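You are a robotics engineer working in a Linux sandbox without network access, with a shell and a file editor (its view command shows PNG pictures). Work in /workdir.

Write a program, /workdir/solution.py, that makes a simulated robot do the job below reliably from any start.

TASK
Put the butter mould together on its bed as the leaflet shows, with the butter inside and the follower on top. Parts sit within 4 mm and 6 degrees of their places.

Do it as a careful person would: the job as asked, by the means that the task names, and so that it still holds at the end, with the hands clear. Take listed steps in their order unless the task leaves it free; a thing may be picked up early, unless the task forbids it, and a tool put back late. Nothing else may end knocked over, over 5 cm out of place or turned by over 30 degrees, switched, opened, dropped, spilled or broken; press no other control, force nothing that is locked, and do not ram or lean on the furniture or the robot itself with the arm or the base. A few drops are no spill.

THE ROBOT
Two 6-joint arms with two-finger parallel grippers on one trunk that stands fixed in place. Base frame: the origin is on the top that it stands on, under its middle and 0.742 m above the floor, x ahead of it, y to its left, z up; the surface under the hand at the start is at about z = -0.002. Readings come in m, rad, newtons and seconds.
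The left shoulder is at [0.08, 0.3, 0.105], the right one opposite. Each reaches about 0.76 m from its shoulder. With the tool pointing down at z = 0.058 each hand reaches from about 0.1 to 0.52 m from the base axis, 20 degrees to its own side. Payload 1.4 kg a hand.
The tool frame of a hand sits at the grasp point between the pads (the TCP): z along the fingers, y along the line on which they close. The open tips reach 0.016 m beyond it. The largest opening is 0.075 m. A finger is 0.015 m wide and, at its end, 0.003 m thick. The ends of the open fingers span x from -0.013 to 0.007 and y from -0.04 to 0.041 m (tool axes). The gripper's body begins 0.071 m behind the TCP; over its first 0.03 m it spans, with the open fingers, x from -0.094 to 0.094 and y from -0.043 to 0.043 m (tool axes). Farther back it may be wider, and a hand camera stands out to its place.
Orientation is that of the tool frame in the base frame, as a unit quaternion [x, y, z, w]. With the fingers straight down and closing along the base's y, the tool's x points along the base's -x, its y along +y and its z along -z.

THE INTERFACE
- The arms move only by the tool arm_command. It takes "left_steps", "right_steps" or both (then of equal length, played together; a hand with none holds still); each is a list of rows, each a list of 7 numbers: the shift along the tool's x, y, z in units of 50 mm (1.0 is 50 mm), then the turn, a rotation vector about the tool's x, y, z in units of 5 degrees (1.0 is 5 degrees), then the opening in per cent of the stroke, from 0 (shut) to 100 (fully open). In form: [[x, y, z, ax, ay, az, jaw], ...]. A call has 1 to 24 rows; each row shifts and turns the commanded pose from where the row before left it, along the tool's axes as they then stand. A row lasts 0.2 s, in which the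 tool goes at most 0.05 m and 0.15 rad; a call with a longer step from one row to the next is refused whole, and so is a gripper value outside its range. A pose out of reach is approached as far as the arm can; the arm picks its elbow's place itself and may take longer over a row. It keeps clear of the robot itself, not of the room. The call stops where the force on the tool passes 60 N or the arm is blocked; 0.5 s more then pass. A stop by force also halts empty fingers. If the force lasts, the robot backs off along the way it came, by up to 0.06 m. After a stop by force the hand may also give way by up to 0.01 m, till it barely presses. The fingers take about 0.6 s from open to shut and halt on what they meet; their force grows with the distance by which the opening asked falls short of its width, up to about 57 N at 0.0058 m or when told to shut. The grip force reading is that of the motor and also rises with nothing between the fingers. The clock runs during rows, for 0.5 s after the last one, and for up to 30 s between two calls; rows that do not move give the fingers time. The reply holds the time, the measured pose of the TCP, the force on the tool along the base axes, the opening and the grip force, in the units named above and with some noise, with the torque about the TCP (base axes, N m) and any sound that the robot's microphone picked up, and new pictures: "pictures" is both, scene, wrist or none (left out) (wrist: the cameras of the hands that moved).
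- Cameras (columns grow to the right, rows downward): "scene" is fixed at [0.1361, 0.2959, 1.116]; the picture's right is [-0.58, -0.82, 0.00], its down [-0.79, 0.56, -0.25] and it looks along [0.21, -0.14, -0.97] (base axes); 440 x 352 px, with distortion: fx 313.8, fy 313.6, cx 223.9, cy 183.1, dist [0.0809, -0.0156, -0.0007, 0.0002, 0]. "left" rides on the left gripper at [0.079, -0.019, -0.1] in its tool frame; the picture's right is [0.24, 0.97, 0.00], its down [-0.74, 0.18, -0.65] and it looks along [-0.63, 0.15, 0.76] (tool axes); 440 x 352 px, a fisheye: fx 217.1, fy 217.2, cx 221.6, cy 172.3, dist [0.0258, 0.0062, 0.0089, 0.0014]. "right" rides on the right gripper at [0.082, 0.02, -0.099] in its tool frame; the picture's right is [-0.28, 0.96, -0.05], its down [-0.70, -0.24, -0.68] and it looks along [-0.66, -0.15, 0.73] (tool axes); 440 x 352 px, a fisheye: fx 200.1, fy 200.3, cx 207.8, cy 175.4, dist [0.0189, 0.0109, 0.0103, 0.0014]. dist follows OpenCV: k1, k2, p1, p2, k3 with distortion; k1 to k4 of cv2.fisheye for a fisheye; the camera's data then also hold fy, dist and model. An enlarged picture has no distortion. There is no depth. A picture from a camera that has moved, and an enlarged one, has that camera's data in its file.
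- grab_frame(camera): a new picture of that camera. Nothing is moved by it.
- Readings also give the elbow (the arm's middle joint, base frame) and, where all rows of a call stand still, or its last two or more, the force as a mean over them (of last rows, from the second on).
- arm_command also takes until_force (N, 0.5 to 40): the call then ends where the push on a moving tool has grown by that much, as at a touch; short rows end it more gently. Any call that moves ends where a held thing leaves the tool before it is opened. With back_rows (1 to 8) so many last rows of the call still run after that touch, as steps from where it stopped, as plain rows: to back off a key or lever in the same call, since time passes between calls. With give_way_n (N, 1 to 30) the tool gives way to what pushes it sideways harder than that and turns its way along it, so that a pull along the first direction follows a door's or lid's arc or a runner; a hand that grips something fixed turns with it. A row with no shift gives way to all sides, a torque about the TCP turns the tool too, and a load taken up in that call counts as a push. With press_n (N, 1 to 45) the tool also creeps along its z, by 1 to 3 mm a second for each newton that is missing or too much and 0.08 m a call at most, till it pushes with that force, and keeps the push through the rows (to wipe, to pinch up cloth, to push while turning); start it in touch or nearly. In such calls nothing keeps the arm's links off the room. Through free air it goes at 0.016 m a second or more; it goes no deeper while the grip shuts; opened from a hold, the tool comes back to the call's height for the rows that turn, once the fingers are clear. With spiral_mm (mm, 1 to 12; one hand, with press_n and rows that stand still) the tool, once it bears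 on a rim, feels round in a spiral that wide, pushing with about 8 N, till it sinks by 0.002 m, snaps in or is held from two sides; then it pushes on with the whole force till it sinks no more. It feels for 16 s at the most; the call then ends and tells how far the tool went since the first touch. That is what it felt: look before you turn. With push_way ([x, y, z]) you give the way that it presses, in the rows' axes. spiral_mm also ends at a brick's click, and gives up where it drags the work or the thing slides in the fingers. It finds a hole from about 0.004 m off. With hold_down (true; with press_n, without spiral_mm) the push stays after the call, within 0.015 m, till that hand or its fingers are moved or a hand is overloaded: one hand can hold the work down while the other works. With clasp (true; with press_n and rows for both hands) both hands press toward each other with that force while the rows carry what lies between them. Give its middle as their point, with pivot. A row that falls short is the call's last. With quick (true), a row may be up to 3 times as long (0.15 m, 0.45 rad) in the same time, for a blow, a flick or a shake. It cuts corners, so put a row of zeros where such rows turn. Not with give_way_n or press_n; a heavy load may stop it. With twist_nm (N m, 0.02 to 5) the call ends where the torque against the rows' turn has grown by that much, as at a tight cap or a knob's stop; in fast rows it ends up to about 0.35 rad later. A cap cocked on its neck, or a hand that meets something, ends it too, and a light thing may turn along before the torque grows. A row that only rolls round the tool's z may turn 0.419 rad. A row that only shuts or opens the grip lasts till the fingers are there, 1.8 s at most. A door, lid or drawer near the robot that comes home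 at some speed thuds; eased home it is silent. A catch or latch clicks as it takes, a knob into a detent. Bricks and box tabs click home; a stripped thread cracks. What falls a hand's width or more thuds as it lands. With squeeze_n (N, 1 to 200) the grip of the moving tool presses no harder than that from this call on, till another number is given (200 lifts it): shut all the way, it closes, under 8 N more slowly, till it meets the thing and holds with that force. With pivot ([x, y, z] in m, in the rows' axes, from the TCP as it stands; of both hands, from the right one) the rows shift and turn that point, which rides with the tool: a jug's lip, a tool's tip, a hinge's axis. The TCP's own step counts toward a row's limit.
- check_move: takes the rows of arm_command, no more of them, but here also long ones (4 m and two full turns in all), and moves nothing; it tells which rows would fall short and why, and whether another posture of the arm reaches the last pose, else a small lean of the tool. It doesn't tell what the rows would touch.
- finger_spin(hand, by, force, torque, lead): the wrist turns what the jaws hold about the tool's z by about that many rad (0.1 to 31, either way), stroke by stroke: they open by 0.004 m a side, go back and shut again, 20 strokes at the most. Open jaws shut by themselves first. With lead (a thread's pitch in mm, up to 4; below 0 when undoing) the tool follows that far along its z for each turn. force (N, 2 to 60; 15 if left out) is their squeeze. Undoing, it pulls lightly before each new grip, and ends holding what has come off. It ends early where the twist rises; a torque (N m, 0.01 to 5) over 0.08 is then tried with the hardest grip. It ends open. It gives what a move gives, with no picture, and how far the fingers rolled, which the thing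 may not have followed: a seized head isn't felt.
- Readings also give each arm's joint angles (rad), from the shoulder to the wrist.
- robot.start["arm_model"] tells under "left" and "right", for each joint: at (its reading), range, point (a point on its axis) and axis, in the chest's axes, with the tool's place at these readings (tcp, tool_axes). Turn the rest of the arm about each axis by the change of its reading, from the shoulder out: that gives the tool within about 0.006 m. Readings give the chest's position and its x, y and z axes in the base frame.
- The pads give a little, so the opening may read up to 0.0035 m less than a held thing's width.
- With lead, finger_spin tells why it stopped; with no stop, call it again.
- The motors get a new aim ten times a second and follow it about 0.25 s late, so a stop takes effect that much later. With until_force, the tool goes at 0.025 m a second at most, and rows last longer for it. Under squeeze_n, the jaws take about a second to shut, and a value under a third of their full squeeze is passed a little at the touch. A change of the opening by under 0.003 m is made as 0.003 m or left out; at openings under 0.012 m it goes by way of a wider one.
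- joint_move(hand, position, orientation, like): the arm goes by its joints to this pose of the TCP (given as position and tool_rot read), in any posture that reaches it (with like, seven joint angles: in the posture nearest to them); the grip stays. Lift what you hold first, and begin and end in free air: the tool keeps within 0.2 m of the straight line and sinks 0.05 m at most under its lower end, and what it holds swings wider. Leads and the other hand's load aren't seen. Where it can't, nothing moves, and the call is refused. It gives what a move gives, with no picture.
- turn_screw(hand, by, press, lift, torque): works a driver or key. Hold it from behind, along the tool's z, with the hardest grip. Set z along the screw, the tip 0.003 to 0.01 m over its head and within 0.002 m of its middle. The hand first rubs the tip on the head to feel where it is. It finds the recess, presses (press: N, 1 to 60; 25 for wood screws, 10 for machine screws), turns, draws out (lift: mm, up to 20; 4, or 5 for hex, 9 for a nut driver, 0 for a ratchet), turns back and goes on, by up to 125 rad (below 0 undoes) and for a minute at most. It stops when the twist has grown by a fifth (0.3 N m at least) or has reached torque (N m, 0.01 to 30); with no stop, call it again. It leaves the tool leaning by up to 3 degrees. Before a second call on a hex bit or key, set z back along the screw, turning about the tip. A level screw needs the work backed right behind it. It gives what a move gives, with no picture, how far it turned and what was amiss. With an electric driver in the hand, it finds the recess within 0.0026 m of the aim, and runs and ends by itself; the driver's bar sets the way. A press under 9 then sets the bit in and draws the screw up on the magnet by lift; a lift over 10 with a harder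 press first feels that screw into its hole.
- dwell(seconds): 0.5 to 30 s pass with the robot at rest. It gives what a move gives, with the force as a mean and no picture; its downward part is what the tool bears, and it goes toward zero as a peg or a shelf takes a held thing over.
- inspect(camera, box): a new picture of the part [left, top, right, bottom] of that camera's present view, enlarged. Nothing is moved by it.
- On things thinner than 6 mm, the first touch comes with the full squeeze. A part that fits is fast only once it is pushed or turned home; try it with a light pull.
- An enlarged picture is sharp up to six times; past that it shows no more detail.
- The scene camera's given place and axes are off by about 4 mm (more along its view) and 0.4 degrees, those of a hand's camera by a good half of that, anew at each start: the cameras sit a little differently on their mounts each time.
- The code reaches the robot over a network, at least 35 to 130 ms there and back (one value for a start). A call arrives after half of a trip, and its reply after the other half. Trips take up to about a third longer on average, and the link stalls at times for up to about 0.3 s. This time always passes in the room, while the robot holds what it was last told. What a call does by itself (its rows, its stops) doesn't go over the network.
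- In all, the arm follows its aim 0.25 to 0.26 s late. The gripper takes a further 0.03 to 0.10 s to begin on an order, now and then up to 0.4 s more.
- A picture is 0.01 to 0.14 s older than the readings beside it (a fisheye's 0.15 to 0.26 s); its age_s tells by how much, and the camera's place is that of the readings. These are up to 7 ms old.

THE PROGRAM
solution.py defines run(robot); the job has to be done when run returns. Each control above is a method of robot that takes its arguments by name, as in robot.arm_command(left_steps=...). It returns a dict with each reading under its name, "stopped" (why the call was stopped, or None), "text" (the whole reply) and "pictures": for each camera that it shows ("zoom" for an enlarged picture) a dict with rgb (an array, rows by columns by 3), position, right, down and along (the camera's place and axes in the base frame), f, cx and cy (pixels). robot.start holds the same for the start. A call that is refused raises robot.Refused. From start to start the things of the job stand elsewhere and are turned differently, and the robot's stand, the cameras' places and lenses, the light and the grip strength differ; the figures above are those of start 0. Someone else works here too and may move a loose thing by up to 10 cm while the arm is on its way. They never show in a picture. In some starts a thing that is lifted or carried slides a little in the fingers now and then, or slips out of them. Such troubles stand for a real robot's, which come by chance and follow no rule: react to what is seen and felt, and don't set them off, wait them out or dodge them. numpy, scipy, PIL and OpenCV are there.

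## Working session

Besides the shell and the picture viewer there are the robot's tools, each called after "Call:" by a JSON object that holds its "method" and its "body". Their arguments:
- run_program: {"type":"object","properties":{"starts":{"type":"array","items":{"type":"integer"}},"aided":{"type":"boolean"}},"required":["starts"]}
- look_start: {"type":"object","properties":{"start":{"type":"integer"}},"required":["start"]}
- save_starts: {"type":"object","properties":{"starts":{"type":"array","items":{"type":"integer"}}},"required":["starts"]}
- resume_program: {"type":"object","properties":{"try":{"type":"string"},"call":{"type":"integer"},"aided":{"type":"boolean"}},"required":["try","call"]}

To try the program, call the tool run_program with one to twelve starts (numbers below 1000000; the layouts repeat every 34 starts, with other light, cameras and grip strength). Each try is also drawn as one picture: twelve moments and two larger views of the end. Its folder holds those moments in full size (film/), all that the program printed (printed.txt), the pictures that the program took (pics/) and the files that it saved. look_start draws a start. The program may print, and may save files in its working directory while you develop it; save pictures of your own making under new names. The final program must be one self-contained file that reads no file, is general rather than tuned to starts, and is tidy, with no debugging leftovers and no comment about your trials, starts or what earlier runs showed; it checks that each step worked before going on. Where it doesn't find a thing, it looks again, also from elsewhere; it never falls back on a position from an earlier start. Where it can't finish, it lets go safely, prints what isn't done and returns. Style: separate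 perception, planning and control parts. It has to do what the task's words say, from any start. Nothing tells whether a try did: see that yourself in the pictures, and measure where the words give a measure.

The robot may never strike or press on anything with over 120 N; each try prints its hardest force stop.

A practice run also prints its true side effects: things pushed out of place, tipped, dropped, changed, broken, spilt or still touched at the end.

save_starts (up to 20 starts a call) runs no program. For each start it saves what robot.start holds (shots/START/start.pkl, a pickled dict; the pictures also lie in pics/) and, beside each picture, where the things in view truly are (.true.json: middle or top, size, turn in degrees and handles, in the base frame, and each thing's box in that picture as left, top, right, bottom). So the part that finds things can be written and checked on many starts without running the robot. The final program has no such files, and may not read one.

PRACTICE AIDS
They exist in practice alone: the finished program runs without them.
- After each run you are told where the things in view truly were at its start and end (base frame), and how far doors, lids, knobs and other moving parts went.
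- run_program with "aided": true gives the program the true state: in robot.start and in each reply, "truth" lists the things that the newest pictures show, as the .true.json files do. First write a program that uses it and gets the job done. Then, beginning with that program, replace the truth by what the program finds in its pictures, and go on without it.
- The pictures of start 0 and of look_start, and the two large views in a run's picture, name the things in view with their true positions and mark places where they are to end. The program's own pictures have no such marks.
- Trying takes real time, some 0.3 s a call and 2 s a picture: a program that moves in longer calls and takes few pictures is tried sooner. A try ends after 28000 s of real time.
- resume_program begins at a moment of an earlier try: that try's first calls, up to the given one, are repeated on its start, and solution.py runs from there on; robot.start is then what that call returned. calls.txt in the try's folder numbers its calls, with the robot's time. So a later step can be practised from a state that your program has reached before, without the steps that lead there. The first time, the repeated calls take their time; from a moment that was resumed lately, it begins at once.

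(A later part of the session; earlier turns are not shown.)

```bash
cd /workdir && cat src/c_kit.py && cat src/g_room.py
```

```text
class Kit:
    """The mould's parts at one scale, and where they belong on the bed and in the holder.

    The bed's frame has its origin in the middle of the mould's floor, x along the grooves and
    y toward the pin holes. A part's origin is in the middle of its underside; a bar's lies under
    its head, with x toward the tip, and a pin's in its head, with z away from the tip.
    """

    MASSES = dict(side=0.14, end=0.03, bar=0.03, pin=0.05, butter=0.22, follower=0.08, block=0.08)

    def __init__(self, scale):
        self.scale, self.mm = scale, scale * MM
        spacings = dict(bed=2, holder=3, side=1.5, end=1.5, bar=1, pin=0.7, butter=2, follower=1.5, block=2)
        self.shapes = {kind: getattr(self, kind)(Shape(scale, spacing)) for kind, spacing in spacings.items()}

    def at(self, x=0.0, y=0.0, z=0.0, degrees=0.0):
        return shift(x * self.mm, y * self.mm, z * self.mm) @ turn(z=degrees * DEG)

    def body(self, kind, local=None, parent=None):
        return Body(kind, self.shapes[kind], local, parent)

    @staticmethod
    def bed(shape):
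        plate = [about(0, 269.6), (-75, 80), (-22, 0)]
        shape.box(plate, WALNUT, [[about(0, 211.6), about(y, 17.2), (-8, 1)] for y in (-37, 37)])
        bolts = list(itertools.product((-122, 122), (-60, 65)))
        for x, y in bolts:
            shape.solid([(x + 5.6 * np.sin(a), y + 5.6 * np.cos(a), z)
                         for a in np.arange(6) * np.pi / 3 for z in (0, 4)], WHITE)
        for x in (-82, 82):
            shape.hole(x, 55, 0, 5.25)
        return shape.finish(plate, *[[about(x, 12), about(y, 12), (0, 4)] for x, y in bolts])

    @staticmethod
    def holder(shape):
        plate = [about(0, 236), about(0, 156), (0, 18)]
        shape.box(plate, TEAK)
        return shape.finish(plate)

    @staticmethod
    def side(shape):
        board = [about(0, 210), about(0, 16), (0, 66)]
        mortises = [[about(x, 19.8), (-9, 9), (29.6, 44)] for x in (-82, 82)]
        dados = [[about(x, 13.4), (2, 9), (-1, 67)] for x in (-58, 58)]
        shape.box(board, MAPLE, mortises + dados)
        return shape.finish(board)

    @staticmethod
    def end(shape):
        board = [about(0, 68.4), about(0, 12), (0, 58)]
        shape.rounded_box(board, 1.3, MAPLE)
        return shape.finish(board)

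    @staticmethod
    def bar(shape):
        head, shaft = [about(0, 24), about(0, 26), (0, 24)], [(12, 121), about(0, 17.9), (0, 12)]
        shape.rounded_box(head, 2.0, TEAK)
        shape.solid(list(itertools.product(*shaft)) + list(itertools.product([127], about(0, 12.4), (2.4, 9.6))), TEAK)
        shape.hole(113, 0, 12, 4.1)
        return shape.finish(head, [(12, 127), about(0, 18), (0, 12)])

    @staticmethod
    def pin(shape):
        shape.turned([(-8, 9), (6, 9), (8, 7)], BRASS, rings=[0, 1, 2])
        shape.turned([(-52, 2), (-46, 3.5), (-8, 3.5)], BRASS, rings=[0])
        return shape.finish([about(0, 17), about(0, 17), (-8, 8)], [about(0, 7), about(0, 7), (-52, -8)])

    @staticmethod
    def butter(shape):
        pat = [about(0, 98), about(0, 53), (0, 46)]
        shape.rounded_box(pat, 5.0, BUTTER)
        return shape.finish(pat)

    @staticmethod
    def follower(shape):
        plate = [about(0, 100.8), about(0, 55.8), (0, 18)]
        shape.rounded_box(plate, 2.0, BEECH)
        shape.turned([(18, 10.5), (41, 10.5)], BEECH)
        shape.turned([(41, 13), (43, 15), (51, 15), (53, 13)], BEECH, rings=[1, 2])
        return shape.finish(plate, [about(0, 28), about(0, 28), (18, 53)])

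    @staticmethod
    def block(shape):
        block = [about(0, 90), about(0, 44), about(0, 32)]
        shape.box(block, TEAK)
        return shape.finish(block)

    def in_holder(self):
        return [("side", self.at(0, 6, 5)), ("side", self.at(0, 56, 5)),
                ("end", self.at(-55, -56, 5)), ("end", self.at(55, -56, 5))]

    def seats(self):
        """Where the parts belong on the bed, in the leaflet's order."""
        return dict(side=[self.at(0, -37, -8), self.at(0, 37, -8, 180)],
                    end=[self.at(x, 0, 0, 90) for x in (-58, 58)],
                    bar=[self.at(x, -57.5, 21.6, 90) for x in (-82, 82)],
                    pin=[self.at(x, 55.3, 41.6) for x in (-82, 82)],
                    butter=[self.at()], follower=[self.at(z=46)])

    def flips(self, kind):
        """The four half turns, none included, that leave a part's bounding box as it is."""
        middle = shift(*self.shapes[kind].centre)
        return middle @ np.array([turn(*np.pi * axis) for axis in np.eye(4, 3)[::-1]]) @ inverse(middle)

    def symmetries(self, kind):
        if kind == "pin":
            return np.array([turn(z=k * np.pi / 12) for k in range(24)])
        return self.flips(kind)[:dict(side=1, bar=1, block=1, follower=2).get(kind, 4)]

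    def lying(self, kind, x=0.0, y=0.0):
        """A thing turned by so many degrees about its x axis and then the y axis, resting on a level top."""
        turned, shape = turn(y=y * DEG) @ turn(x=x * DEG), self.shapes[kind]
        return shift(*-apply(turned, shape.centre)[:2], -apply(turned, shape.corners)[:, 2].min()) @ turned

    def rests(self, kind, fallen=False):
        """The ways in which a thing is laid out, the usual one first, and those in which it may land."""
        laid = dict(pin=[(0, -82.5), (180, 0), (0, -110), (0, -62)], block=[(0, 0), (90, 0), (0, 90)]).get(kind, [(0, 0)])
        landed = dict(side=[(90, 0), (-90, 0)], end=[(90, 0), (0, 90)], bar=[(90, 2), (-90, 2), (180, 6)],
                      butter=[(90, 0), (0, 90)], follower=[(90, 0), (111, 0), (180, 0)]).get(kind, [])
        return [self.lying(kind, *degrees) for degrees in laid + landed * fallen]


def leaflet(scale, foot):
    """A card that leans back, toward the y of its foot's pose, with the room for its prop behind it."""
    shape = Shape(scale, 6)
    shape.box([about(0, 420), (0, 2), (0, 306)], WHITE)
    return Body("leaflet", shape.finish([about(0, 424), (0, 110), (0, 308)]), foot @ turn(x=-30 * DEG))


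def robot_shape(*boxes):
    shape = Shape()
    for spans in boxes:
        shape.box(spans, ROBOT, edges=False)
    return shape.finish(*boxes)


class Figure:
    """The bulk of one arm: solids that hide things from a camera, and balls that keep it off them."""

    FINGER = np.array([(16, -3, 7, 3), (-15, -29, 10, 7.5), (-37, -49, 12, 17), (-48, -66, 13, 22),
                       (-54, -90, 13, 24), (-71, -92, 13, 24)], float)     # z, least x, most x, thickness
    FINGER_EDGES = np.array([[(-1.4, -0.05, 15.8), (-5, -0.3, 13), (-16.1, -0.35, 0), (-33.9, 0.8, -20), (-48.9, 1.8, -37)],
                             [(6.2, 0.3, 15.9), (8.5, 2.0, 12), (7.7, 4.55, 0), (8.3, 7.1, -15), (8.1, 13.8, -30)]])
    PALM = robot_shape([(-100, 12), (-45, 45), (-92, -62)], [(-75, -13), (-31, 31), (-200, -92)])
    LINKS = [robot_shape([(-33, 33), (-38, 38), (-35, 295)]),
             robot_shape([(-92, -28), (-32, 32), (0, 280)], [(-92, 38), (-48, 48), (-38, 75)]),
             robot_shape([(-92, 36), (-38, 38), (-112, 35)])]
    CAMERA = robot_shape([(-16, 16), (-16, 16), (-20, 14)])

    def __init__(self, hand, mount):
        self.kin, self.mount = Kinematics(hand), mount
        self.fingers = {sign: self.finger(sign) for sign in (-1, 1)}
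        self.gloves = {sign: self.glove(sign) for sign in (-1, 1)}
        self.stalk = Shape()
        ends = np.array([(-20, 0, -120), mount[:3, 3] / MM - (0, 0, 5)])
        self.stalk.solid([end + (0, y, z) for end in ends for y in (-7, 7) for z in (-7, 7)], ROBOT, False)
        self.stalk.finish()

    @classmethod
    def finger(cls, sign):
        """The part of a finger by whose outline its own camera finds its place."""
        shape, edges = Shape(1.0, 1.0), cls.FINGER_EDGES * (1, sign, 1)
        shape.line(*edges[:, 0])
        for i in range(edges.shape[1] - 1):
            inner, outer = edges[:, i:i + 2]
            shape.solid([*inner, *outer, *(outer * (1, 0.1, 1))], ROBOT, False)
            shape.line(*inner)
            shape.line(*outer)
        return shape.finish()

    @classmethod
    def glove(cls, sign):
        shape = Shape()
        for upper, lower in zip(cls.FINGER, cls.FINGER[1:]):
            shape.solid([(x, sign * y, z + 0.5) for z, x0, x1, thick in (upper, lower)
                         for x in (x0 - 1, x1) for y in (-0.4, thick + 0.5)], ROBOT, False)
        return shape.finish()

    def link_poses(self, q):
        q = np.asarray(q, float)
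        points = self.kin.chain(q)[0]
        out = np.zeros(q.shape[:-1] + (3, 4, 4))
        out[..., :3, :3] = axis_turns(2, q[..., :1]) @ axis_turns(1, np.cumsum(q[..., 1:4], -1))
        out[..., :3, 3], out[..., 3, 3] = points[..., [0, 1, 3], :], 1
        return out

    def hand_balls(self, opening):
        """Centres (tool frame) and radii of balls that cover the hand, with some room to spare."""
        balls = []
        for z in (14.5, 10, 4, -4, -14, -26, -38, -50, -62):
            x0, x1, thick = (np.interp(-z, -self.FINGER[:, 0], self.FINGER[:, i]) for i in (1, 2, 3))
            r = thick / 2
            for x in np.linspace(x0 + r, x1 - r, int((x1 - x0) / max(thick, 9)) + 1):
                balls += [(x, sign * (opening / MM / 2 + r), z, r + (15 - z) * 0.07) for sign in (-1, 1)]
        balls += [(x, y, -80, 22) for x in (-84, -44, -4) for y in (-29, 0, 29)]
        balls += [(-50, 0, -112, 45), (-44, 0, -140, 40), (-44, 0, -170, 45)]
        camera = self.mount[:3, 3] / MM
        balls += [(*camera, 25), (*(0.65 * camera + (-7, 0, -45)), 14), (*(0.35 * camera + (-13, 0, -80)), 14)]
        return np.array(balls) * MM

    def arm_balls(self, q):
        """Centres (world) and radii of balls that cover upper arm, forearm and wrist."""
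        local = np.array([(0, 0, 70, 45), (0, 0, 135, 42), (0, 0, 200, 42), (1, 0, 0, 58), (1, -55, 40, 55),
                          (1, -60, 110, 42), (1, -60, 175, 42), (2, 0, -74, 50), (2, -55, -55, 48), (2, -60, 0, 50)])
        poses = self.link_poses(q)[..., local[:, 0], :3, :]
        centres = poses[..., 3] + (poses[..., 0] * local[:, 1:2] + poses[..., 2] * local[:, 2:3]) * MM
        return centres, local[:, 3] * MM


def robot_stand():
    """The arms' feet and the mast between them."""
    foot = robot_shape([(-44, 44), (-107, 107), (-20, -3)], *[[(-x, x), (-y, y), (0, 75)] for x, y in ((37, 20), (30, 30), (20, 37))],
                       *[[(-x, x + 12), (-y, y), (72, 138)] for x, y in ((40, 28), (30, 40), (18, 48))])
    mast = robot_shape(*[[(-x, x), (-y, y), (-10, 70)] for x, y in ((50, 18), (38, 38), (18, 50))], [(-40, 28), (-28, 28), (0, 130)])
    pole = robot_shape([(-22, 22), (-22, 22), (0, 750)])
    return [Body("robot", foot, shift(*Kinematics(hand).foot)) for hand in HANDS] + [
        Body("robot", mast), Body("robot", pole, shift(z=0.08) @ turn(y=-16 * DEG))]


# ======================================================================================
# Planning
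# ======================================================================================

WIDEST = 0.075


def shortfall(value, wanted):
    return (np.maximum(wanted - value, 0) / wanted) ** 2


class Room:
    """What one arm has to keep off: table, things, the robot itself, and what lies beyond the work."""

    HEED = 0.04
    BERTHS = dict(robot=0.003, leaflet=-0.015)

    def __init__(self, scene, limb, part=None, neighbour=None):
        self.limb, self.level = limb, scene.level
        self.bodies = [body for body in scene.bodies + scene.cameras.stand if body is not part]
        self.neighbour = neighbour
        self.shunned = [scene.cameras.stand[i] for i in (HANDS.index(limb.hand), 2)] + scene.of_kind("leaflet")
        work = np.concatenate([apply(body.world, body.shape.corners) for body in scene.bodies if body.kind != "leaflet"]
                              + [[other.kin.foot + (x, 0, 0) for x in (-0.05, 0.08)] for other in scene.cameras.limbs.values()])
        self.fence = ConvexHull(work[:, :2]).equations
        self.back = scene.bed.local[:3, 1], (work @ scene.bed.local[:3, 1]).max()
        swings = [np.arctan2(*(body.centre - limb.kin.foot)[1::-1]) for body in [scene.bed] + scene.marks()]
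        self.swings = max(min(*swings, 0) - 0.3, -1.7), min(max(*swings, 0) + 0.3, 1.7)
        read = np.array([(swings[0], 0.3, 1.7, 1.0, 0, 0), (swings[0], 0.95, 0.65, 1.1, 0, 0)])      # folded and stretched
        true = limb.kin.solve(np.array([nudged(tool, limb.calibration.error(tool, limb.load)[0]) for tool in limb.kin.forward(read)]))
        self.offsets, self.slacks = read - true, self.slack(true)

    @staticmethod
    def slack(q):
        """How strongly the joint angles answer to a shift of the wrist."""
        return 1 / np.maximum(q[..., 2:3] - Kinematics.FORE_BEND, 0.15)

    def balls(self, q, opening, cargo=None):
        """Centres and radii of the balls that cover arm, hand and the points of a cargo, for many postures."""
        hand = self.limb.figure.hand_balls(opening)
        if cargo is not None:
            hand = np.vstack([hand, np.pad(cargo, ((0, 0), (0, 1)))])
        tools = self.limb.kin.forward(q)
        centres, radii = self.limb.figure.arm_balls(q)
        centres = np.concatenate([centres, hand[:, :3] @ tools[:, :3, :3].transpose(0, 2, 1) + tools[:, None, :3, 3]], 1)
        return np.float32(centres), np.float32(np.append(radii, hand[:, 3]))

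    def outside(self, points):
        return (points[..., :2] @ self.fence[:, :2].T + self.fence[:, 2]).max(-1)

    def clearance(self, q, opening, cargo=None):
        """For each posture the narrowest gap to anything, and a cost for nearing its foot or the leaflet, or leaving the work."""
        centres, radii = self.balls(q, opening, cargo)
        big = np.flatnonzero(radii > 0.013)
        hand = np.append(big[big >= 10], np.arange(10, len(radii), 6))
        own = (norm(centres[:, hand, None] - centres[:, None, :6]) - radii[hand, None] - radii[:6]).min((1, 2))
        gaps = np.minimum(centres[..., 2] - radii - self.level + 0.004, self.HEED)
        cramped = shortfall(gaps_between(self.shunned, centres[:, hand].reshape(-1, 3)).reshape(len(q), -1) - radii[hand], 0.03).max(1)
        for body in self.bodies:
            blocks = body.shape.blocks
            bounds = apply(body.world, list(itertools.product(*zip(blocks[..., 0].min(0), blocks[..., 1].max(0)))))
            berth, near = self.BERTHS.get(body.kind, 0), np.arange(len(radii)) > 0
            for axis in range(3):
                near = near & (np.abs(centres[..., axis] - bounds[:, axis].mean()) < np.ptp(bounds[:, axis]) / 2 + radii + berth + gaps)
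            found = gaps_to(blocks, np.float32(apply(inverse(body.world), centres[near])))
            gaps[near] = np.minimum(gaps[near], found - np.broadcast_to(radii, near.shape)[near] - berth)
        gap = np.minimum(gaps.min(1), own + 0.01)
        if self.neighbour:
            mine = np.append(np.arange(1, 10), hand)
            apart = cdist(centres[:, mine].reshape(-1, 3), self.neighbour[0]) - self.neighbour[1]
            gap = np.minimum(gap, (apart.min(1).reshape(len(q), -1) - radii[mine]).min(1) - 0.015)
        return gap, self.trespass(centres[:, big], radii[big]) + 3 * cramped

    def trespass(self, centres, radii):
        """For each set of balls, a cost for going low outside the work or far behind it, where unknown things may stand."""
        out = np.minimum(self.outside(centres) + radii - 0.08, 0.27 + radii - centres[..., 2])
        out = np.maximum(out, 2 * (centres @ self.back[0] + radii - self.back[1] - 0.11))
        return (np.maximum(out.max(1), 0) / 0.05) ** 2

    def margin(self, q):
        """The angle left before a joint's limit, or before the wrist or the elbow goes slack."""
        share = np.minimum((self.slack(q) - self.slacks[0]) / (self.slacks[1] - self.slacks[0]), 2.5)
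        q = q + self.offsets[0] + share * (self.offsets[1] - self.offsets[0])
        return np.minimum(self.limb.kin.margin(q), np.minimum(1.4 - np.abs(q[..., 4]), (q[..., 2] - 0.4) / 3))

    def bulk(self, q, opening, cargo=None):
        """The room that this arm takes in the given postures, for its neighbour to keep off."""
        centres, radii = self.balls(np.array(q), opening, cargo)
        some = (radii > 0.013) | (np.arange(len(radii)) % 5 == 0)
        return centres[:, some].reshape(-1, 3), np.tile(np.maximum(radii[some], 0.015), len(q))

    def path(self, goal, opening, cargo=None):
        """Postures along a short and free way to the goal, bred from bent versions of the straight one."""
        start, random = self.limb.posture, np.random.default_rng(0)
        levers = np.array([0.35, 0.35, 0.3, 0.22, 0.17, 0.08])
        heed, lowness = (self.HEED, 0) if cargo is None else (0.028, 30)      # a part is carried low

        def postures(bends, count):
            share = (1 - np.cos(np.linspace(0, np.pi, count)))[:, None] / 2
            weights = 4 * share * (1 - share) * np.hstack([(1 - share) ** 3 * 2.5, 4 * share * (1 - share), share ** 3 * 2.5])
            return start + share * (goal - start) + weights @ bends

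        def judge(bends, count):
            q = postures(bends, count)
            gap, out = (values.reshape(len(q), -1) for values in self.clearance(q.reshape(-1, 6), opening, cargo))
            steps = norm(np.gradient(q, axis=1) * levers)
            ease = np.minimum(gap[:, [0, -1]].min(1, keepdims=True) - 0.002, 0.004)
            faults = np.maximum(ease - gap, 0) + 0.2 * np.maximum(min(self.margin(q[0, [0, -1]]).min() - 0.01, 0.03) - self.margin(q), 0)
            height = np.maximum(self.limb.kin.forward(q)[..., 2, 3] - 0.07, 0)
            return (steps * (1 + 25 * shortfall(gap, heed) + 3 * out + lowness * height) + 100 * faults).sum(1), faults.any(1)

        count = int(np.clip(norm((goal - start) * levers) / 0.018, 10, 32))
        lifts = [(0, 0, 0), (0, -0.06, 0), (0.25, 0.25, 0.25), (0.4, 0.4, 0.4)]
        lifts += [np.multiply(form, lift) for form in ((1, 0, 1), (1, 0.5, 1), (1, -0.3, 0), (0, -0.3, 1)) for lift in (0.05, 0.1, 0.2)]
        bends = np.array([np.outer(lift, (0, -1, -0.6, 0.6, 0, 0)) for lift in lifts])
        costs = judge(bends, count)[0]
        for width in (0.15, 0.15, 0.1, 0.1, 0.06, 0.06, 0.03) + (0.5, 0.3, 0.2, 0.1, 0.05) * 4:
            best = np.argsort(costs)[:4]
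            fresh = np.repeat(bends[best], 6, 0) + random.normal(size=(24, 3, 6)) * random.random((24, 1, 1)) * width * 0.35 / levers
            bends, costs = np.vstack([bends[best], fresh]), np.append(costs[best], judge(fresh, count)[0])
            if width <= 0.05 and not judge(bends[[costs.argmin()]], 3 * count)[1][0]:
                return postures(bends[costs.argmin()], 60)
        raise Trouble("no free way for the %s arm" % self.limb.hand)

    def lookout(self, points, weights, near, keep_off=None, other_eye=None, inertia=0.15):
        """A free posture from which the hand's camera sees much of the points, and how well it sees each."""
        limb, low, high = self.limb, (self.swings[0], -0.5, 0.9, -0.2, -1.1, -1.9), (self.swings[1], 1.0, 2.4, 1.45, 1.1, 1.9)
        q = np.vstack([limb.posture, np.random.default_rng(len(limb.calibration.lessons)).uniform(low, high, (6000, 6))])
        tools = limb.kin.forward(q)
        cameras = tools @ limb.figure.mount

        def sights(some):
            local = (points - some[:, None, :3, 3]) @ some[:, :3, :3]
            aim, far, above = unit(local), norm(local), some[:, None, 2, 3] - points[:, 2]
            seen = (aim[..., 2] > 0.7) & (aim[..., 1] < -0.02) & (aim[..., 1] > -0.62)
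            return np.float32(seen * np.minimum(near / far, 1) ** 1.5 * np.clip(above / far / 0.6, 0, 1))

        quality = in_batches(sights, 200, cameras)
        worth = quality @ weights / weights.sum() - 0.02 * norm(q - q[0]) - 30 * (np.abs(tools[:, 2, 3] - 0.31) > 0.17)
        worth[0] += inertia or -1
        blocked = keep_off or self.neighbour
        rough = np.concatenate([limb.kin.chain(q)[0][:, 1:], tools[:, None, :3, 3], cameras[:, None, :3, 3]], 1)
        apart = in_batches(lambda some: (cdist(some, blocked[0]) - blocked[1]).min(1), 1000, rough.reshape(-1, 3))
        worth -= 20 * shortfall(apart.reshape(len(q), -1).min(1), 0.1) + self.trespass(rough, 0.03)
        best = np.argsort(-worth)[:250]
        neighbour, self.neighbour = self.neighbour, blocked
        gap, out = self.clearance(q[best], WIDEST)
        self.neighbour = neighbour
        worth[best] -= 20 * shortfall(gap, 0.035) + out
        best = best[np.argsort(-worth[best])[:16]]
        for i in best:
            eye = cameras[i, :3, 3]
            hidden = shaded(eye, points, *blocked) | (cast(self.bodies, eye, points - eye)[0] > 1.02)
            worth[i] -= (quality[i] * hidden) @ weights / weights.sum()
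            quality[i] *= ~hidden
            if other_eye is not None:
                worth[i] -= 0.7 * shaded(other_eye, points, *self.bulk(q[[i]], WIDEST)) @ weights / weights.sum()
        choice = best[worth[best].argmax()]
        debug("lookout", limb.hand, choice, worth[choice], q[choice])
        return q[choice], quality[choice]


def shaded(eye, points, centres, radii):
    """Tells for each point whether one of the balls lies between it and the eye."""
    along = np.clip(unit(points - eye) @ (centres - eye).T, 0, norm(points - eye)[:, None] - 0.03)
    return (norm(unit(points - eye)[:, None] * along[..., None] - (centres - eye)) < radii).any(1)
```

```bash
cd /workdir && cat src/h_route.py
```

```text
APPROACH = 0.05         # from how far back along the fingers a hand comes in
FINGER_GAP = 0.004      # the least room between an open finger and the part
PAD = shift(0.001, 0, -0.008)


def grips(kit, kind, figure, need=0):
    """Ways to hold a part: tool poses in its frame, the widths between the pads, and costs.

    Each fan of grips is given by the middle of the pads, the closing axis, the width along that, the usual
    direction of the fingers, the degrees that they may swing either way about the axis, and a cost.
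    A need of 1 adds awkward grips for parts that lie far off or hemmed in, and 2 those for overturned parts.
    """
    x, y, z = np.eye(3)
    knob = [np.array([np.sin(a), np.cos(a), 0]) for a in np.arange(6) * np.pi / 6]
    fans = {
        "side": [((along, 0, 44), y, 16, -z, 70, abs(along) / 80) for along in (0, -25, 25)],
        "end": [((along, 0, 41), y, 12, -z, 60, abs(along) / 60) for along in (0, -8, 8)],
        "bar": [((-1, 0, 12), y, 26, -z, 60, 0), ((-5, 0, 14), y, 26, -z, 60, 0.2), ((36, 0, 10), y, 18, -z, 50, 0.8),
                ((0, 0, 23), x, 24, -z, 70, 0.8)],
        "pin": [((0, 0, 0), y, 18, -z, 120, 0)],
        "butter": [((0, 0, height), y, 53, -z, 40, cost) for height, cost in ((36, 0), (40, 0.1), (43, 0.4))],
        "follower": [((0, 0, 45), axis, 30, -z, 60, 0) for axis in knob],
        "block": [((along, 0, 0), axis, width, -x, 130, along / 50) for along in (0, 20) for axis, width in ((y, 44), (z, 32))],
    }[kind] + (need > 0) * {
        "side": [((along, 0, 48), y, 16, -z, 70, 1.5) for along in (-55, 55)],
        "end": [((along, 0, 43), y, 12, -z, 70, 1) for along in (-18, 18)],
        "bar": [((along, 0, 10), y, 18, -z, 60, 1.2) for along in (60, 85)],
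        "pin": [((0, 0, -22), z, 60, x, 0, 2), ((0, 0, -24), y, 7, x, 40, 2)],
        "butter": [((along, 0, 28), y, 53, -z, 70, 0.8 + along / 10) for along in (0, 10, 20)],
        "follower": [((0, 0, 45), axis, 30, -z, 120, 1) for axis in knob],
    }.get(kind, []) + (need > 1) * {
        "side": [((along, 0, 33), z, 66, y, 170, (along / 45) ** 2) for along in (0, -30, 30, -72, 72)]
                + [((along, 0, 20), y, 16, z, 60, abs(along) / 40) for along in (0, -55, 55)]
                + [((sign * 85, 0, 33), y, 16, -sign * x, 80, 3) for sign in (-1, 1)],
        "end": [((along, 0, 29), z, 58, y, 170, 0) for along in (0, 12, 24)] + [((22, 0, 29), y, 12, -x, 60, 0), ((0, 0, 12), x, 68.4, y, 60, 1)],
        "bar": [((along, 0, 6), axis, width, usual, 170, 0) for along in (40, 70, 100) for axis, width, usual in ((y, 18, z), (z, 12, y))]
               + [((0, 0, 11), y, 26, z, 120, 0), ((0, 0, 12), z, 24, y, 170, 0)],
        "pin": [((0, 0, -38), y, 7, x + z, 50, 0)],
        "butter": [((along, 0, 23), axis, width, -x, 130, along / 10) for along in (0, 20) for axis, width in ((y, 53), (z, 46))],
        "follower": [((along, 0, 7), y, 55.8, z, 170, along / 40) for along in (0, 30)] + [((36, 0, 9), z, 18, -x, 120, 1)],
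    }.get(kind, [])
    if need and kind in ("side", "end", "butter"):       # a shallow pinch, askew to the faces, reaches farthest
        width, top = np.ptp(kit.shapes[kind].blocks[0, 1:], axis=1) / kit.mm
        for skew in np.array([-19, -10, 10, 19] + [-27, 27] * (kind == "side")) * DEG:
            depth, tilted = 12 if kind == "butter" else 9, turn(x=skew)[:3, :3]
            middle = (top - depth - width / 2 * np.tan(abs(skew))) * z + 8 * tilted[:, 2]
            fans.append((middle, tilted[:, 1], width / np.cos(skew) + depth * np.sin(abs(skew)), -tilted[:, 2], 40, 1.5 + 18 * skew ** 2))
    found = []
    for middle, axis, width, usual, swing, cost in fans:
        balls = figure.hand_balls(width * kit.mm + 0.014)
        for degrees, flip in itertools.product(range(-swing, swing + 1, 5 if kind == "pin" else 10), (1, -1)):
            along, closing = apply(turn(*axis * degrees * DEG), unit(usual)), flip * axis
            grip = pose(np.column_stack([np.cross(closing, along), closing, along]), np.multiply(middle, kit.mm)) @ PAD
            grip = grip @ shift(z=-0.002 if kind == "pin" else -0.003 * (axis is z))
            gaps = gaps_to(kit.shapes[kind].blocks, apply(grip, balls[:, :3])) - balls[:, 3]
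            twin = flip < 0 and kind == "pin" and axis is y
            if not twin and width * kit.mm < WIDEST - 0.003 and (gaps > np.where(balls[:, 2] < -0.07, 0.004, -0.004)).all():
                found.append((grip, width * kit.mm, cost))
    return found


def pokes(part, point, way, figure):
    """Ways to push a part with shut fingers near a point of it, in the form that grips() gives."""
    balls, found, level = figure.hand_balls(0.0), [], pose(part.local[:3, :3].T, point)
    for tilt, side, roll in itertools.product((0, 15, 30, 45, 58), range(0, 360, 30), range(0, 360, 45)):
        tool = level @ turn(z=side * DEG) @ turn(y=np.pi - tilt * DEG) @ turn(z=(roll - side) * DEG) @ shift(-0.002, 0, -0.013)
        for back in np.arange(0, 0.012, 0.0005) if tilt or not side else ():
            poke = shift(*(-back * way)) @ tool
            gaps = gaps_to(part.shape.blocks, apply(poke, balls[:, :3])) - balls[:, 3]
            if gaps.min() > 0:
                found += [(poke, 0.0, 100 * back)] * bool(balls[gaps < 0.004, 2].min(initial=0) > -0.03)
                break
    return found


class Spot:
    """A place for a part. The track leads from a pose in free air to the one at which it is let go."""

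    def __init__(self, track, cost=0.0):
        self.track, self.cost = np.array(track), cost


def from_above(where, cost=0.0):
    return Spot([shift(z=0.04) @ where, shift(z=0.008) @ where, where], cost)


def corner_first(kit, half, depth, short, inset, dip, press, roll, pitch, sx, sy):
    """Into a tight recess: one corner dips in, finds the recess's corner, and the part is righted."""
    corner, dipped = kit.at(sx * half[0], sy * half[1]), depth - dip
    steps = [(-inset, -3.2, depth + 18, 1, 1), (-inset, -3.2, depth + 4, 1, 1), (-inset, -3.2, dipped, 1, 1), (2, -3.2, dipped, 1, 1),
             (2, -2, depth - 2.3, 1, 0), (0.5, press, depth - 2.6, 1, 0), (0, press, depth - 5.5, 0.8, 0),
             (0, press / 2, depth - 7, 0, 0), (0, 0.4, short, 0, 0)]
    return [corner @ kit.at(sx * x, sy * y, z) @ turn(-sy * roll * a * DEG, sx * pitch * b * DEG) @ inverse(corner)
            for x, y, z, a, b in steps]


def ways_in(kit, kind, seat, start=130):
    """The spots by which a part can go into its seat; a bar may start fewer mm out, if it is part way in."""
    if kind in ("side", "end", "follower"):
        sizes = dict(side=((105, 8), 8, 0, 4.5, 3.6, 3, 14, 2.2), end=((34.2, 6), 58, 1, 3, 2.3, 2, 14, 4),
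                     follower=((50.4, 27.9), 12, 2, 3, 2.3, 1.5, 4, 2.5))[kind]
        ways = [(corner_first(kit, *sizes, sx, sy), 0.3 * (kind == "side" and sy > 0)) for sx in (-1, 1) for sy in (-1, 1)]
    elif kind == "bar":
        mouth, angles = kit.at(20, 0, 7), [(0, 0)] + [(5, 0), (3, -6), (3, 6)] * (start > 120)
        ways = [([mouth @ turn(y=slope * np.sign(share) * DEG, z=swerve * share * DEG) @ inverse(mouth) @ kit.at(-min(out, start), 0, 1.2)
                  for out, share in ((130, 2.8), (120, 1.3), (95, 0.6), (max(short, 48), 0), (short, 0))], cost + slope / 8 + abs(swerve) / 4)
                for short, cost in ((0, 0), (16, 0.8), (30, 1.0), (62, 5)) for slope, swerve in angles if short < max(start - 15, 1)]
    elif kind == "pin":
        mouth = kit.at(z=-14)
        ways = [([mouth @ turn(x=-1.5 * DEG * (out > 0)) @ inverse(mouth) @ kit.at(z=out) for out in (64, 49, 34, short)], cost)
                for short, cost in ((0, 0), (10, 0.3), (20, 0.7), (28, 1.2))]
    else:
        ways = [([kit.at(z=out) for out in (76, 63, 50, short)], (short - 20) / 15) for short in (20, 24, 28, 32, 36)]
    return [Spot(seat @ np.array(track), cost) for track, cost in ways]


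class Leg:
    """One carry or push: the arm, its grip in the part's frame, the width of that, and where the part goes.

    If the other hand is to take the part there, in the air, the relay is the leg of that hand.
    """

    def __init__(self, part, limb, grip, width, spot, cost, relay=None):
        self.part, self.limb, self.grip, self.width, self.spot, self.cost, self.relay = part, limb, grip, width, spot, cost, relay

    def postures(self, track):
        tools = track[[0, -1, -1]] @ self.grip
        tools[-1] = tools[-1] @ shift(z=-APPROACH)
        return list(self.limb.kin.solve(tools))


class Router:
    """Finds the best way to bring a part to one of some spots, setting it down on the way if need be."""

    LEG_COST, UNCHECKED = 2.5, 0.25

    def __init__(self, scene, part, ways, whim=0):
        """A whim above zero shuffles the costs, so that a route that has failed is not taken again."""
        self.scene, self.part, self.limbs = scene, part, list(scene.cameras.limbs.values())
        self.random, self.whim = np.random.default_rng(whim), min(whim, 3) / 2
        self.rooms = [Room(scene, limb, part) for limb in self.limbs]
        self.loose = [body for body in self.rooms[0].bodies if body is not scene.bed and Mould(scene).entered(body)[0] is None]
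        self.holder = next((limb for limb in self.limbs if limb.held is part), None)
        if self.holder:
            ways.append((inverse(part.local), self.holder.stance.opening, np.inf))
        self.grips, self.widths, self.grip_costs = (np.array(column) for column in zip(*ways))
        self.grip_costs = self.grip_costs + self.whim * self.random.random(len(ways))
        self.turns = scene.kit.symmetries(part.kind) if self.widths.any() else np.eye(4)[None]

    def costs(self, track, exact):
        """For each arm, like turn of the part and grip, the cost of leading the part along the track."""
        tools = track[:, None, None] @ self.turns[:, None] @ self.grips
        out = np.full((2,) + tools.shape[1:3], np.inf)
        usable = np.nonzero(tools[-1, :, :, 2, 2] < -0.3)
        tools = np.concatenate([tools[:, usable[0], usable[1]], tools[-1:, usable[0], usable[1]] @ shift(z=-APPROACH)])
        for room, costs in zip(self.rooms, out):
            q = room.limb.kin.solve(tools)
            margin = room.margin(q).min(0)
            cost = 1.5 * shortfall(margin, 0.25) + 0.7 * np.arccos(np.minimum(-tools[-1, :, 2, 2], 1)) ** 2
            cost += sum(1.5 * np.exp(-(norm(q - posture).min(0) / 0.3) ** 2) for posture in room.limb.setbacks)
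            cost[(margin < (0.0 if self.holder else 0.04)) | (np.ptp(q, axis=0).max(1, initial=0) > 1.3)] = np.inf
            for width in np.unique(self.widths) if exact else ():
                some = np.flatnonzero(np.isfinite(cost) & (self.widths[usable[1]] == width))
                if len(some):
                    cost[some] += self.crowding(room, q[:, some], width)
            costs[usable] = cost
        return out

    @staticmethod
    def crowding(room, q, width):
        shut = room.clearance(q[:-2:1 + (len(q) > 7)].reshape(-1, 6), width)[0].reshape(-1, q.shape[1])
        gap, out = (values.reshape(2, -1) for values in room.clearance(q[-2:].reshape(-1, 6), min(width + 2 * FINGER_GAP, WIDEST)))
        close, loose = np.minimum(shut.min(0), gap[0]), np.minimum(shut[0], gap[1])
        cost = 3 * shortfall(close, 0.007) + 1.5 * shortfall(loose, 0.016) + out.max(0)
        return np.where((close > -0.005) & (loose > 0), cost, np.inf)

    def pick_ups(self, source):
        """The costs of coming to hold the part; source is the track out of where it lies."""
        if not self.holder:
            return self.costs(source, True) + self.grip_costs
        costs = np.full((2, len(self.turns), len(self.grips)), np.inf)
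        costs[self.limbs.index(self.holder), 0, -1] = 0
        return costs

    def best(self, source, goals, direct=True):
        """The first leg of the cheapest route, or None."""
        first = self.pick_ups(source)
        if not goals or np.isinf(first).all():
            return None
        leg = self.search(first, goals, [])
        if not direct and (not leg or leg.cost > first.min() + self.LEG_COST + 1):
            rest = self.scene.kit.rests(self.part.kind)[0]
            leg = self.search(first, goals, rest_spots(self.scene, self.part, rest, self.random)) or leg
        return leg

    def search(self, first, goals, rests):
        spots = [Spot(spot.track, spot.cost + self.whim * self.random.random()) for spot in goals + rests]
        checked = {}
        table = np.array([self.costs(spot.track, False).min(1).ravel() + spot.cost for spot in spots])
        table[len(goals):] += self.UNCHECKED
        for _ in range(150):
            route, cost = self.cheapest(first.min(1).ravel(), table, len(goals))
            if not np.isfinite(cost):
                return None
            if all(i in checked for _, i in route):
                (arm, grip), i = divmod(route[0][0], len(self.grips)), route[0][1]
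                taken, put = (self.turns[costs[arm, :, grip].argmin()] for costs in (first, checked[i]))
                spot = Spot(spots[i].track @ put @ inverse(taken))
                debug("route", self.part.kind, cost, len(spots), len(checked), [(*divmod(g, len(self.grips)), i) for g, i in route])
                return Leg(self.part, self.limbs[arm], taken @ self.grips[grip], self.widths[grip], spot, cost)
            for i in {i for _, i in route} - set(checked):
                checked[i] = self.costs(spots[i].track, True)
                table[i] = checked[i].min(1).ravel() + spots[i].cost + self.obstruction(spots[i])
        return None

    def obstruction(self, spot):
        """A cost for loose things in the part's own way."""
        points = np.concatenate([apply(where, dots(self.part.shape, 0.015)) for where in spot.track])
        return 3 * shortfall(gaps_between(self.loose, points).min(), 0.005)

    def cheapest(self, holding, table, goals):
        """The cheapest chain of (arm and grip, spot) that ends on one of the first spots, and its cost."""
        chains, best = [[] for _ in holding], ([], np.inf)
        for _ in range(4):
            totals = holding + table
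            holds, arrivals = totals.argmin(1), totals.min(1)
            goal = arrivals[:goals].argmin()
            if arrivals[goal] < best[1]:
                best = chains[holds[goal]] + [(holds[goal], goal)], arrivals[goal]
            if len(table) == goals:
                break
            onward = arrivals[goals:, None] + table[goals:] + np.tile(self.grip_costs, 2) + self.LEG_COST
            chains = [chains[holds[i]] + [(holds[i], i)] for i in onward.argmin(0) + goals]
            holding = onward.min(0)
        return best


class Relay:
    """Plans how an overturned part is picked up and passed to the other hand, which takes it from its top."""

    COST = 5.0

    def __init__(self, scene, part, figure, whim):
        self.scene, self.part, self.figure = scene, part, figure
        self.giver, self.taker = (Router(scene, part, grips(scene.kit, part.kind, figure, need), whim) for need in (2, 1))
< truncated lines 248-256 >
...-1))
        return np.where(gap > 0.002, 3 * shortfall(gap, 0.02), np.inf)

    def pair_costs(self, grip):
        """For one grip of the giving hand, the cost of having the other hand at each of its own."""
        mine, costs = self.figure.hand_balls(self.giver.widths[grip] + 0.008), np.zeros(len(self.takes))
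        for width in np.unique(self.widths):
            balls, takes = self.figure.hand_balls(min(width + 0.016, WIDEST)), self.takes[self.widths == width]
            centres = balls[:, :3] @ takes[:, :3, :3].swapaxes(1, 2) + takes[:, None, :3, 3]
            apart = cdist(centres.reshape(-1, 3), apply(self.giver.grips[grip], mine[:, :3]))
            costs[self.widths == width] = self.crowding(apart.reshape(len(takes), len(balls), -1), balls[:, 3], mine[:, 3])
        return costs

    def meeting_places(self):
        """Poses of the part between the arms, with costs: it is best held low, free and not over the bed."""
        random, points, bodies = self.giver.random, dots(self.part.shape), self.giver.rooms[0].bodies
        for rotation in Rotation.random(500, random).as_matrix():
            middle = random.uniform((0.2, -0.14, 0.08), (0.46, 0.14, 0.2))
            where = pose(rotation, middle) @ shift(*-self.part.shape.centre)
            gap = min(gaps_between(bodies, apply(where, points)).min(), apply(where, points)[:, 2].min())
            if gap > 0.04:
                yield where, 8 * middle[2] + 1.5 * shortfall(gaps_between([self.scene.bed], middle[None] * (1, 1, 0))[0], 0.08)

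    def best(self, source):
        first = self.giver.pick_ups(source)
        picks = first.min(1)
        some = np.argsort(picks.min(0))[:min(40, np.isfinite(picks.min(0)).sum())]
        pairs, options, legs = np.array([self.pair_costs(grip) for grip in some]), [], []
        for where, cost in self.meeting_places() if len(some) else ():
            gives = (self.giver.costs(where[None], False)[:, 0] + picks)[:, some]
            takes = (self.taker.costs(where[None], False) + self.take_costs)[::-1].reshape(2, 1, -1)
            totals = gives[:, :, None] + pairs + takes + cost
            options.append((totals.min(), where, *np.unravel_index(totals.argmin(), totals.shape)))
        for cost, where, arm, grip, take in sorted(options, key=lambda option: option[0])[:30]:
            grip, rooms = some[grip], self.giver.rooms[::1 - 2 * arm]
            holds = (self.giver.grips[grip], self.giver.widths[grip]), (self.takes[take], self.widths[take])
            postures = [room.limb.kin.solve(where @ tool)[None] for room, (tool, _) in zip(rooms, holds)]
            (mine, radii), (theirs, others) = (room.balls(q, width) for room, q, (_, width) in zip(rooms, postures, holds))
            cost += self.crowding(cdist(mine[0], theirs[0]), radii, others) + self.COST
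            cost += sum(10 * shortfall(gap[0], 0.03) + out[0] for gap, out in (room.clearance(q, WIDEST) for room, q in zip(rooms, postures)))
            taken = self.giver.turns[first[arm, :, grip].argmin()]
            spot, leg = Spot([where @ inverse(taken)] * 2), None
            for room, (tool, width) in zip(rooms[::-1], holds[::-1]):
                leg = Leg(self.part, room.limb, taken @ tool, width, spot, cost, leg)
            legs += [leg] * bool(np.isfinite(cost))
        return min(legs, key=lambda leg: leg.cost, default=None)


def slants(kit, kind, tools):
    """For tool poses in a part's frame, how far from straight down they point when the part rests as usual."""
    ups = (kit.rests(kind)[0] @ kit.symmetries(kind))[:, 2, :3]
    return np.arccos(np.clip(-tools[..., :3, 2] @ ups.T, -1, 1).max(-1))


def rest_spots(scene, part, rest, random):
    """Free places on the table, in many headings, for a part that rests in the given way."""
    room, spots = Room(scene, scene.cameras.limbs["left"], part), []
    cells = scene.cells[::3, ::3].reshape(-1, 2)
    cells = cells[(room.outside(cells) < -0.02) & (cells[:, 0] > 0.12)]
    cells = random.permutation(np.pad(cells, ((0, 0), (0, 1)), constant_values=scene.level))
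    cells = cells[(gaps_between(room.bodies, cells) > 0.015) & scene.is_bare(cells)]
    for degrees in range(0, 360, 15) if len(cells) else ():
        turned = turn(z=degrees * DEG) @ rest
        points = cells[:, None] + apply(turned, dots(part.shape))
        gap = gaps_between(room.bodies, points.reshape(-1, 3)).reshape(len(cells), -1).min(1)
        free = np.flatnonzero((gap > 0.012) & (scene.is_bare(points).mean(1) > 0.9) & (room.outside(points).max(1) < 0.02))
        spots += [from_above(shift(*cells[i]) @ turned, shortfall(gap[i], 0.04)) for i in np.roll(free, degrees)[:24]]
    return spots


class Mould:
    """Tells how far the parts, as they were last seen, are in their seats."""

    def __init__(self, scene):
        self.scene = scene

    def seats(self, kind):
        return [self.scene.bed.local @ seat for seat in self.scene.kit.seats().get(kind, [])]

    def offset(self, part, seat):
        """The shift of a part's middle from its seat, in the seat's axes, and the angle between them."""
        turns = inverse(seat) @ part.world @ self.scene.kit.symmetries(part.kind)
        away = apply(inverse(seat), part.centre) - part.shape.centre
        away[2] = max(away[2], away[2] / 4)      # a part can only seem to lie below its seat
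        return away, lean(turns[0]) if part.kind == "pin" else norm(rotvec(turns)).min()

    def sits(self, part):
        play = (0.6, 0.6, 1) if part.kind == "butter" else 1
        askew = 1.4 * DEG if self.stands_free(part) else 5 * DEG
        return part.parent is None and any(norm(away * play) < 3.2 * MM and angle < askew
                                           for away, angle in (self.offset(part, seat) for seat in self.seats(part.kind)))

    def stands_free(self, part):
        """Tells whether a part is a side that nothing has been built onto yet."""
        return part.kind == "side" and all(self.entered(end)[0] is None for end in self.scene.of_kind("end"))

    def align(self, part, seat, out=0.0):
        """Takes a part to be straight in its seat, or straight above it."""
        options = shift(z=out) @ seat @ self.scene.kit.symmetries(part.kind)
        part.local = min(options, key=lambda where: norm(twist_between(where, part.local)))

    def straighten(self):
        """Little shows of ends and pins that are deep in their seats, but these leave them no way to be askew."""
        for part in self.scene.of_kind("end") + self.scene.of_kind("pin"):
            seat, out = self.entered(part)
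            if part.parent is None and seat is not None and out < 12 * MM:
                self.align(part, seat, out)

    def entered(self, part):
        """The seat that a part is some way into and how far it is still out, or None and None."""
        way, depth = ((-1, 0, 0), 112) if part.kind == "bar" else (UP, dict(side=8, pin=42, follower=12).get(part.kind, 56))
        for seat in self.seats(part.kind):
            away, angle = self.offset(part, seat)
            if angle < 16 * DEG and -5 * MM < away @ way < depth * self.scene.kit.mm and norm(np.cross(away, way)) < 9 * MM:
                return seat, away @ way
        return None, None

    def litters(self, part):
        """Tells whether a part lies loose on the bed."""
        return self.entered(part)[0] is None and gaps_between([self.scene.bed], apply(part.world, dots(part.shape)) * (1, 1, 0)).min() < -0.003

    def free_seats(self, part):
        """The seats for a part that no other has entered."""
        taken = [self.entered(other)[0] for other in self.scene.of_kind(part.kind) if other is not part]
        return [seat for seat in self.seats(part.kind) if not any(np.array_equal(seat, other) for other in taken)]

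    def ways_in(self, part):
        kit, (seat, out) = self.scene.kit, self.entered(part)
        if part.kind == "bar" and seat is not None:
            return ways_in(kit, "bar", seat, out / kit.mm)
        return [spot for seat in self.free_seats(part) for spot in ways_in(kit, part.kind, seat)]

    def way_out(self, part):
        """The track by which a part comes free of where it is; a bar that is part way in stays there."""
        if part.kind == "pin" and abs(part.world[2, 2]) < 0.95:
            part.local = part.local @ turn(z=wrap(24 * np.arctan2(part.world[2, 1], part.world[2, 0])) / 24)
        seat, out = self.entered(part)
        if seat is None:
            return np.array([shift(z=0.035) @ part.world, part.world])
        rise = 0 if part.kind == "bar" else self.ways_in(part)[0].track[0, 2, 3] - seat[2, 3] - out
        return np.array([shift(z=rise) @ part.world, part.world])

    def undone(self):
        return [kind for kind in self.scene.kit.seats() if sum(map(self.sits, self.scene.of_kind(kind))) < len(self.seats(kind))]


class Planner:
    """Chooses the next carry or push."""

    DEAR = 8.0      # a route that costs more is worth improving by other means

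    def __init__(self, scene):
        self.scene, self.mould, self.whim = scene, Mould(scene), 0
        self.figure = scene.cameras.limbs["left"].figure

    def carry(self, part, goals, direct=False):
        """The first leg toward one of the goals; awkward means are weighed only where the plain ones do badly."""
        source, leg = self.mould.way_out(part), None
        for need in (0, 1):
            if not leg or leg.cost > self.DEAR - 1:
                router = Router(self.scene, part, grips(self.scene.kit, part.kind, self.figure, need), self.whim)
                leg = self.cheapest([leg, router.best(source, goals, direct)])
        if not direct and (not leg or leg.cost > self.DEAR + 3) and self.overturned(part):
            leg = self.cheapest([leg, Relay(self.scene, part, self.figure, self.whim).best(source)])
        return leg

    def overturned(self, part):
        """Tells whether a part lies, or is held, so that it cannot well be set down in the usual way."""
        down, limit = (np.eye(4), 60 * DEG) if part.parent else (turn(x=np.pi), 35 * DEG)
        return bool(slants(self.scene.kit, part.kind, inverse(part.local) @ down) > limit)

    @staticmethod
    def cheapest(legs):
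        return min(filter(None, legs), key=lambda leg: leg.cost, default=None)

    def push(self, part, point, way, track):
        """A leg that pushes a part, at one of its points and along one of its axes, through the poses of a track."""
        track = np.array([part.local @ shift(*(-0.008 * way))] * 2 + list(track))
        ways = pokes(part, point, way, self.figure)
        return Router(self.scene, part, ways, self.whim).best(track[:2], [Spot(track)]) if ways else None

    def push_home(self, part):
        seat, out = self.mould.entered(part)
        way = np.array([1.0, 0, 0]) if part.kind == "bar" else -UP * np.sign(part.local[2, 2])
        block = min(part.shape.blocks, key=lambda block: (way @ block).min())
        reach = out + (0 if part.kind in ("butter", "follower") else 2.5 * MM)
        track = [shift(*(seat[:3, 0] if part.kind == "bar" else -UP) * reach * share) @ part.local for share in (0.5, 1)]
        return self.push(part, block.mean(1) - way * np.ptp(block, axis=1) / 2, way, track)

    def free_spots(self, part, away_from=(), rest=None):
        """Places on the table for a thing, by default the same way up as it is now."""
        if rest is None:
            rest = pose(part.world[:3, :3])
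            rest = shift(*-apply(rest, part.shape.centre)[:2], -apply(rest, part.shape.corners)[:, 2].min()) @ rest
        spots = rest_spots(self.scene, part, rest, np.random.default_rng(self.whim))
        for spot, place in itertools.product(spots, away_from):
            spot.cost += 40 * shortfall(norm(spot.track[-1, :2, 3] - place[:2]), 0.2)
        return spots

    def clearing(self, part, goals, cost):
        """A loose thing that is much in the way of a part's route, and spots for it; or None."""
        scene, mould = self.scene, self.mould
        places = [part.centre] + [apply(seat, (-0.09, 0, 0)) for seat in mould.seats("bar") if "bar" in mould.undone()]
        loose = [body for body in scene.bodies if body.kind in scene.LOOSE and body is not part and mould.entered(body)[0] is None]
        near = np.array([part.centre] + [goal.track[0, :3, 3] for goal in goals])
        for other in sorted(loose, key=lambda body: gaps_between([body], near).min())[:3]:
            scene.bodies.remove(other)
            leg = self.carry(part, goals) if gaps_between([other], near).min() < 0.13 else None
            scene.bodies.append(other)
            if leg and leg.cost + 4 < cost:
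                spots = self.free_spots(other, places)
                first = self.carry(other, spots, True)
                if first and first.cost + leg.cost + 4 * (1 + (other.kind == "block")) < cost:
                    return first, spots
        return None

    def shove(self, part, cost):
        """A push along the table after which a part is much easier to pick up; or None."""
        router, found = Router(self.scene, part, grips(self.scene.kit, part.kind, self.figure, 1 + self.overturned(part))), []
        room, points = router.rooms[0], dots(part.shape, 0.012)

        def pick_up(where):
            return router.pick_ups(np.array([shift(z=0.035) @ where, where])).min()

        def crowded(track):
            return np.sum(np.maximum(0.002 - gaps_between(room.bodies, np.concatenate([apply(where, points) for where in track])), 0))

        worst = min(pick_up(part.local), cost) - 3
        inertia = 0.7 * (norm((apply(part.local, points) - part.centre)[:, :2]) ** 2).mean()
        ways = [way for way in np.vstack([np.eye(3), -np.eye(3)]) if abs(part.local[2, :3] @ way) < 0.5 and worst > 0]
        for block, way, aside, length in itertools.product(part.shape.blocks, ways, (0, -0.38, 0.38), (0.02, 0.045)):
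            point = block.mean(1) + (aside * np.cross(part.local[2, :3], way) - way / 2) * np.ptp(block, axis=1)
            lever, force = apply(part.local, point) - part.centre, unit(part.local[:3, :3] @ way * (1, 1, 0))
            spin = np.cross(lever, force)[2] / inertia + 1e-3
            hub = shift(*(part.centre + np.cross(UP, force) / spin))
            angle = length * spin / (1 + inertia * spin ** 2)
            track = [hub @ turn(z=angle * share) @ inverse(hub) @ part.local for share in (0.25, 0.5, 0.75, 1)]
            if abs(angle) < 0.8 and crowded(track) < 2 * crowded([part.local]) + 0.002 and pick_up(track[-1]) < worst:
                found.append((pick_up(track[-1]) + abs(angle), point, way, track))
        legs = []
        for after, point, way, track in sorted(found, key=lambda option: option[0])[:8]:
            leg = self.push(part, point, way, track)
            if leg and leg.cost + after < worst + 2:
                leg.cost += after
                legs.append(leg)
        return self.cheapest(legs)
```

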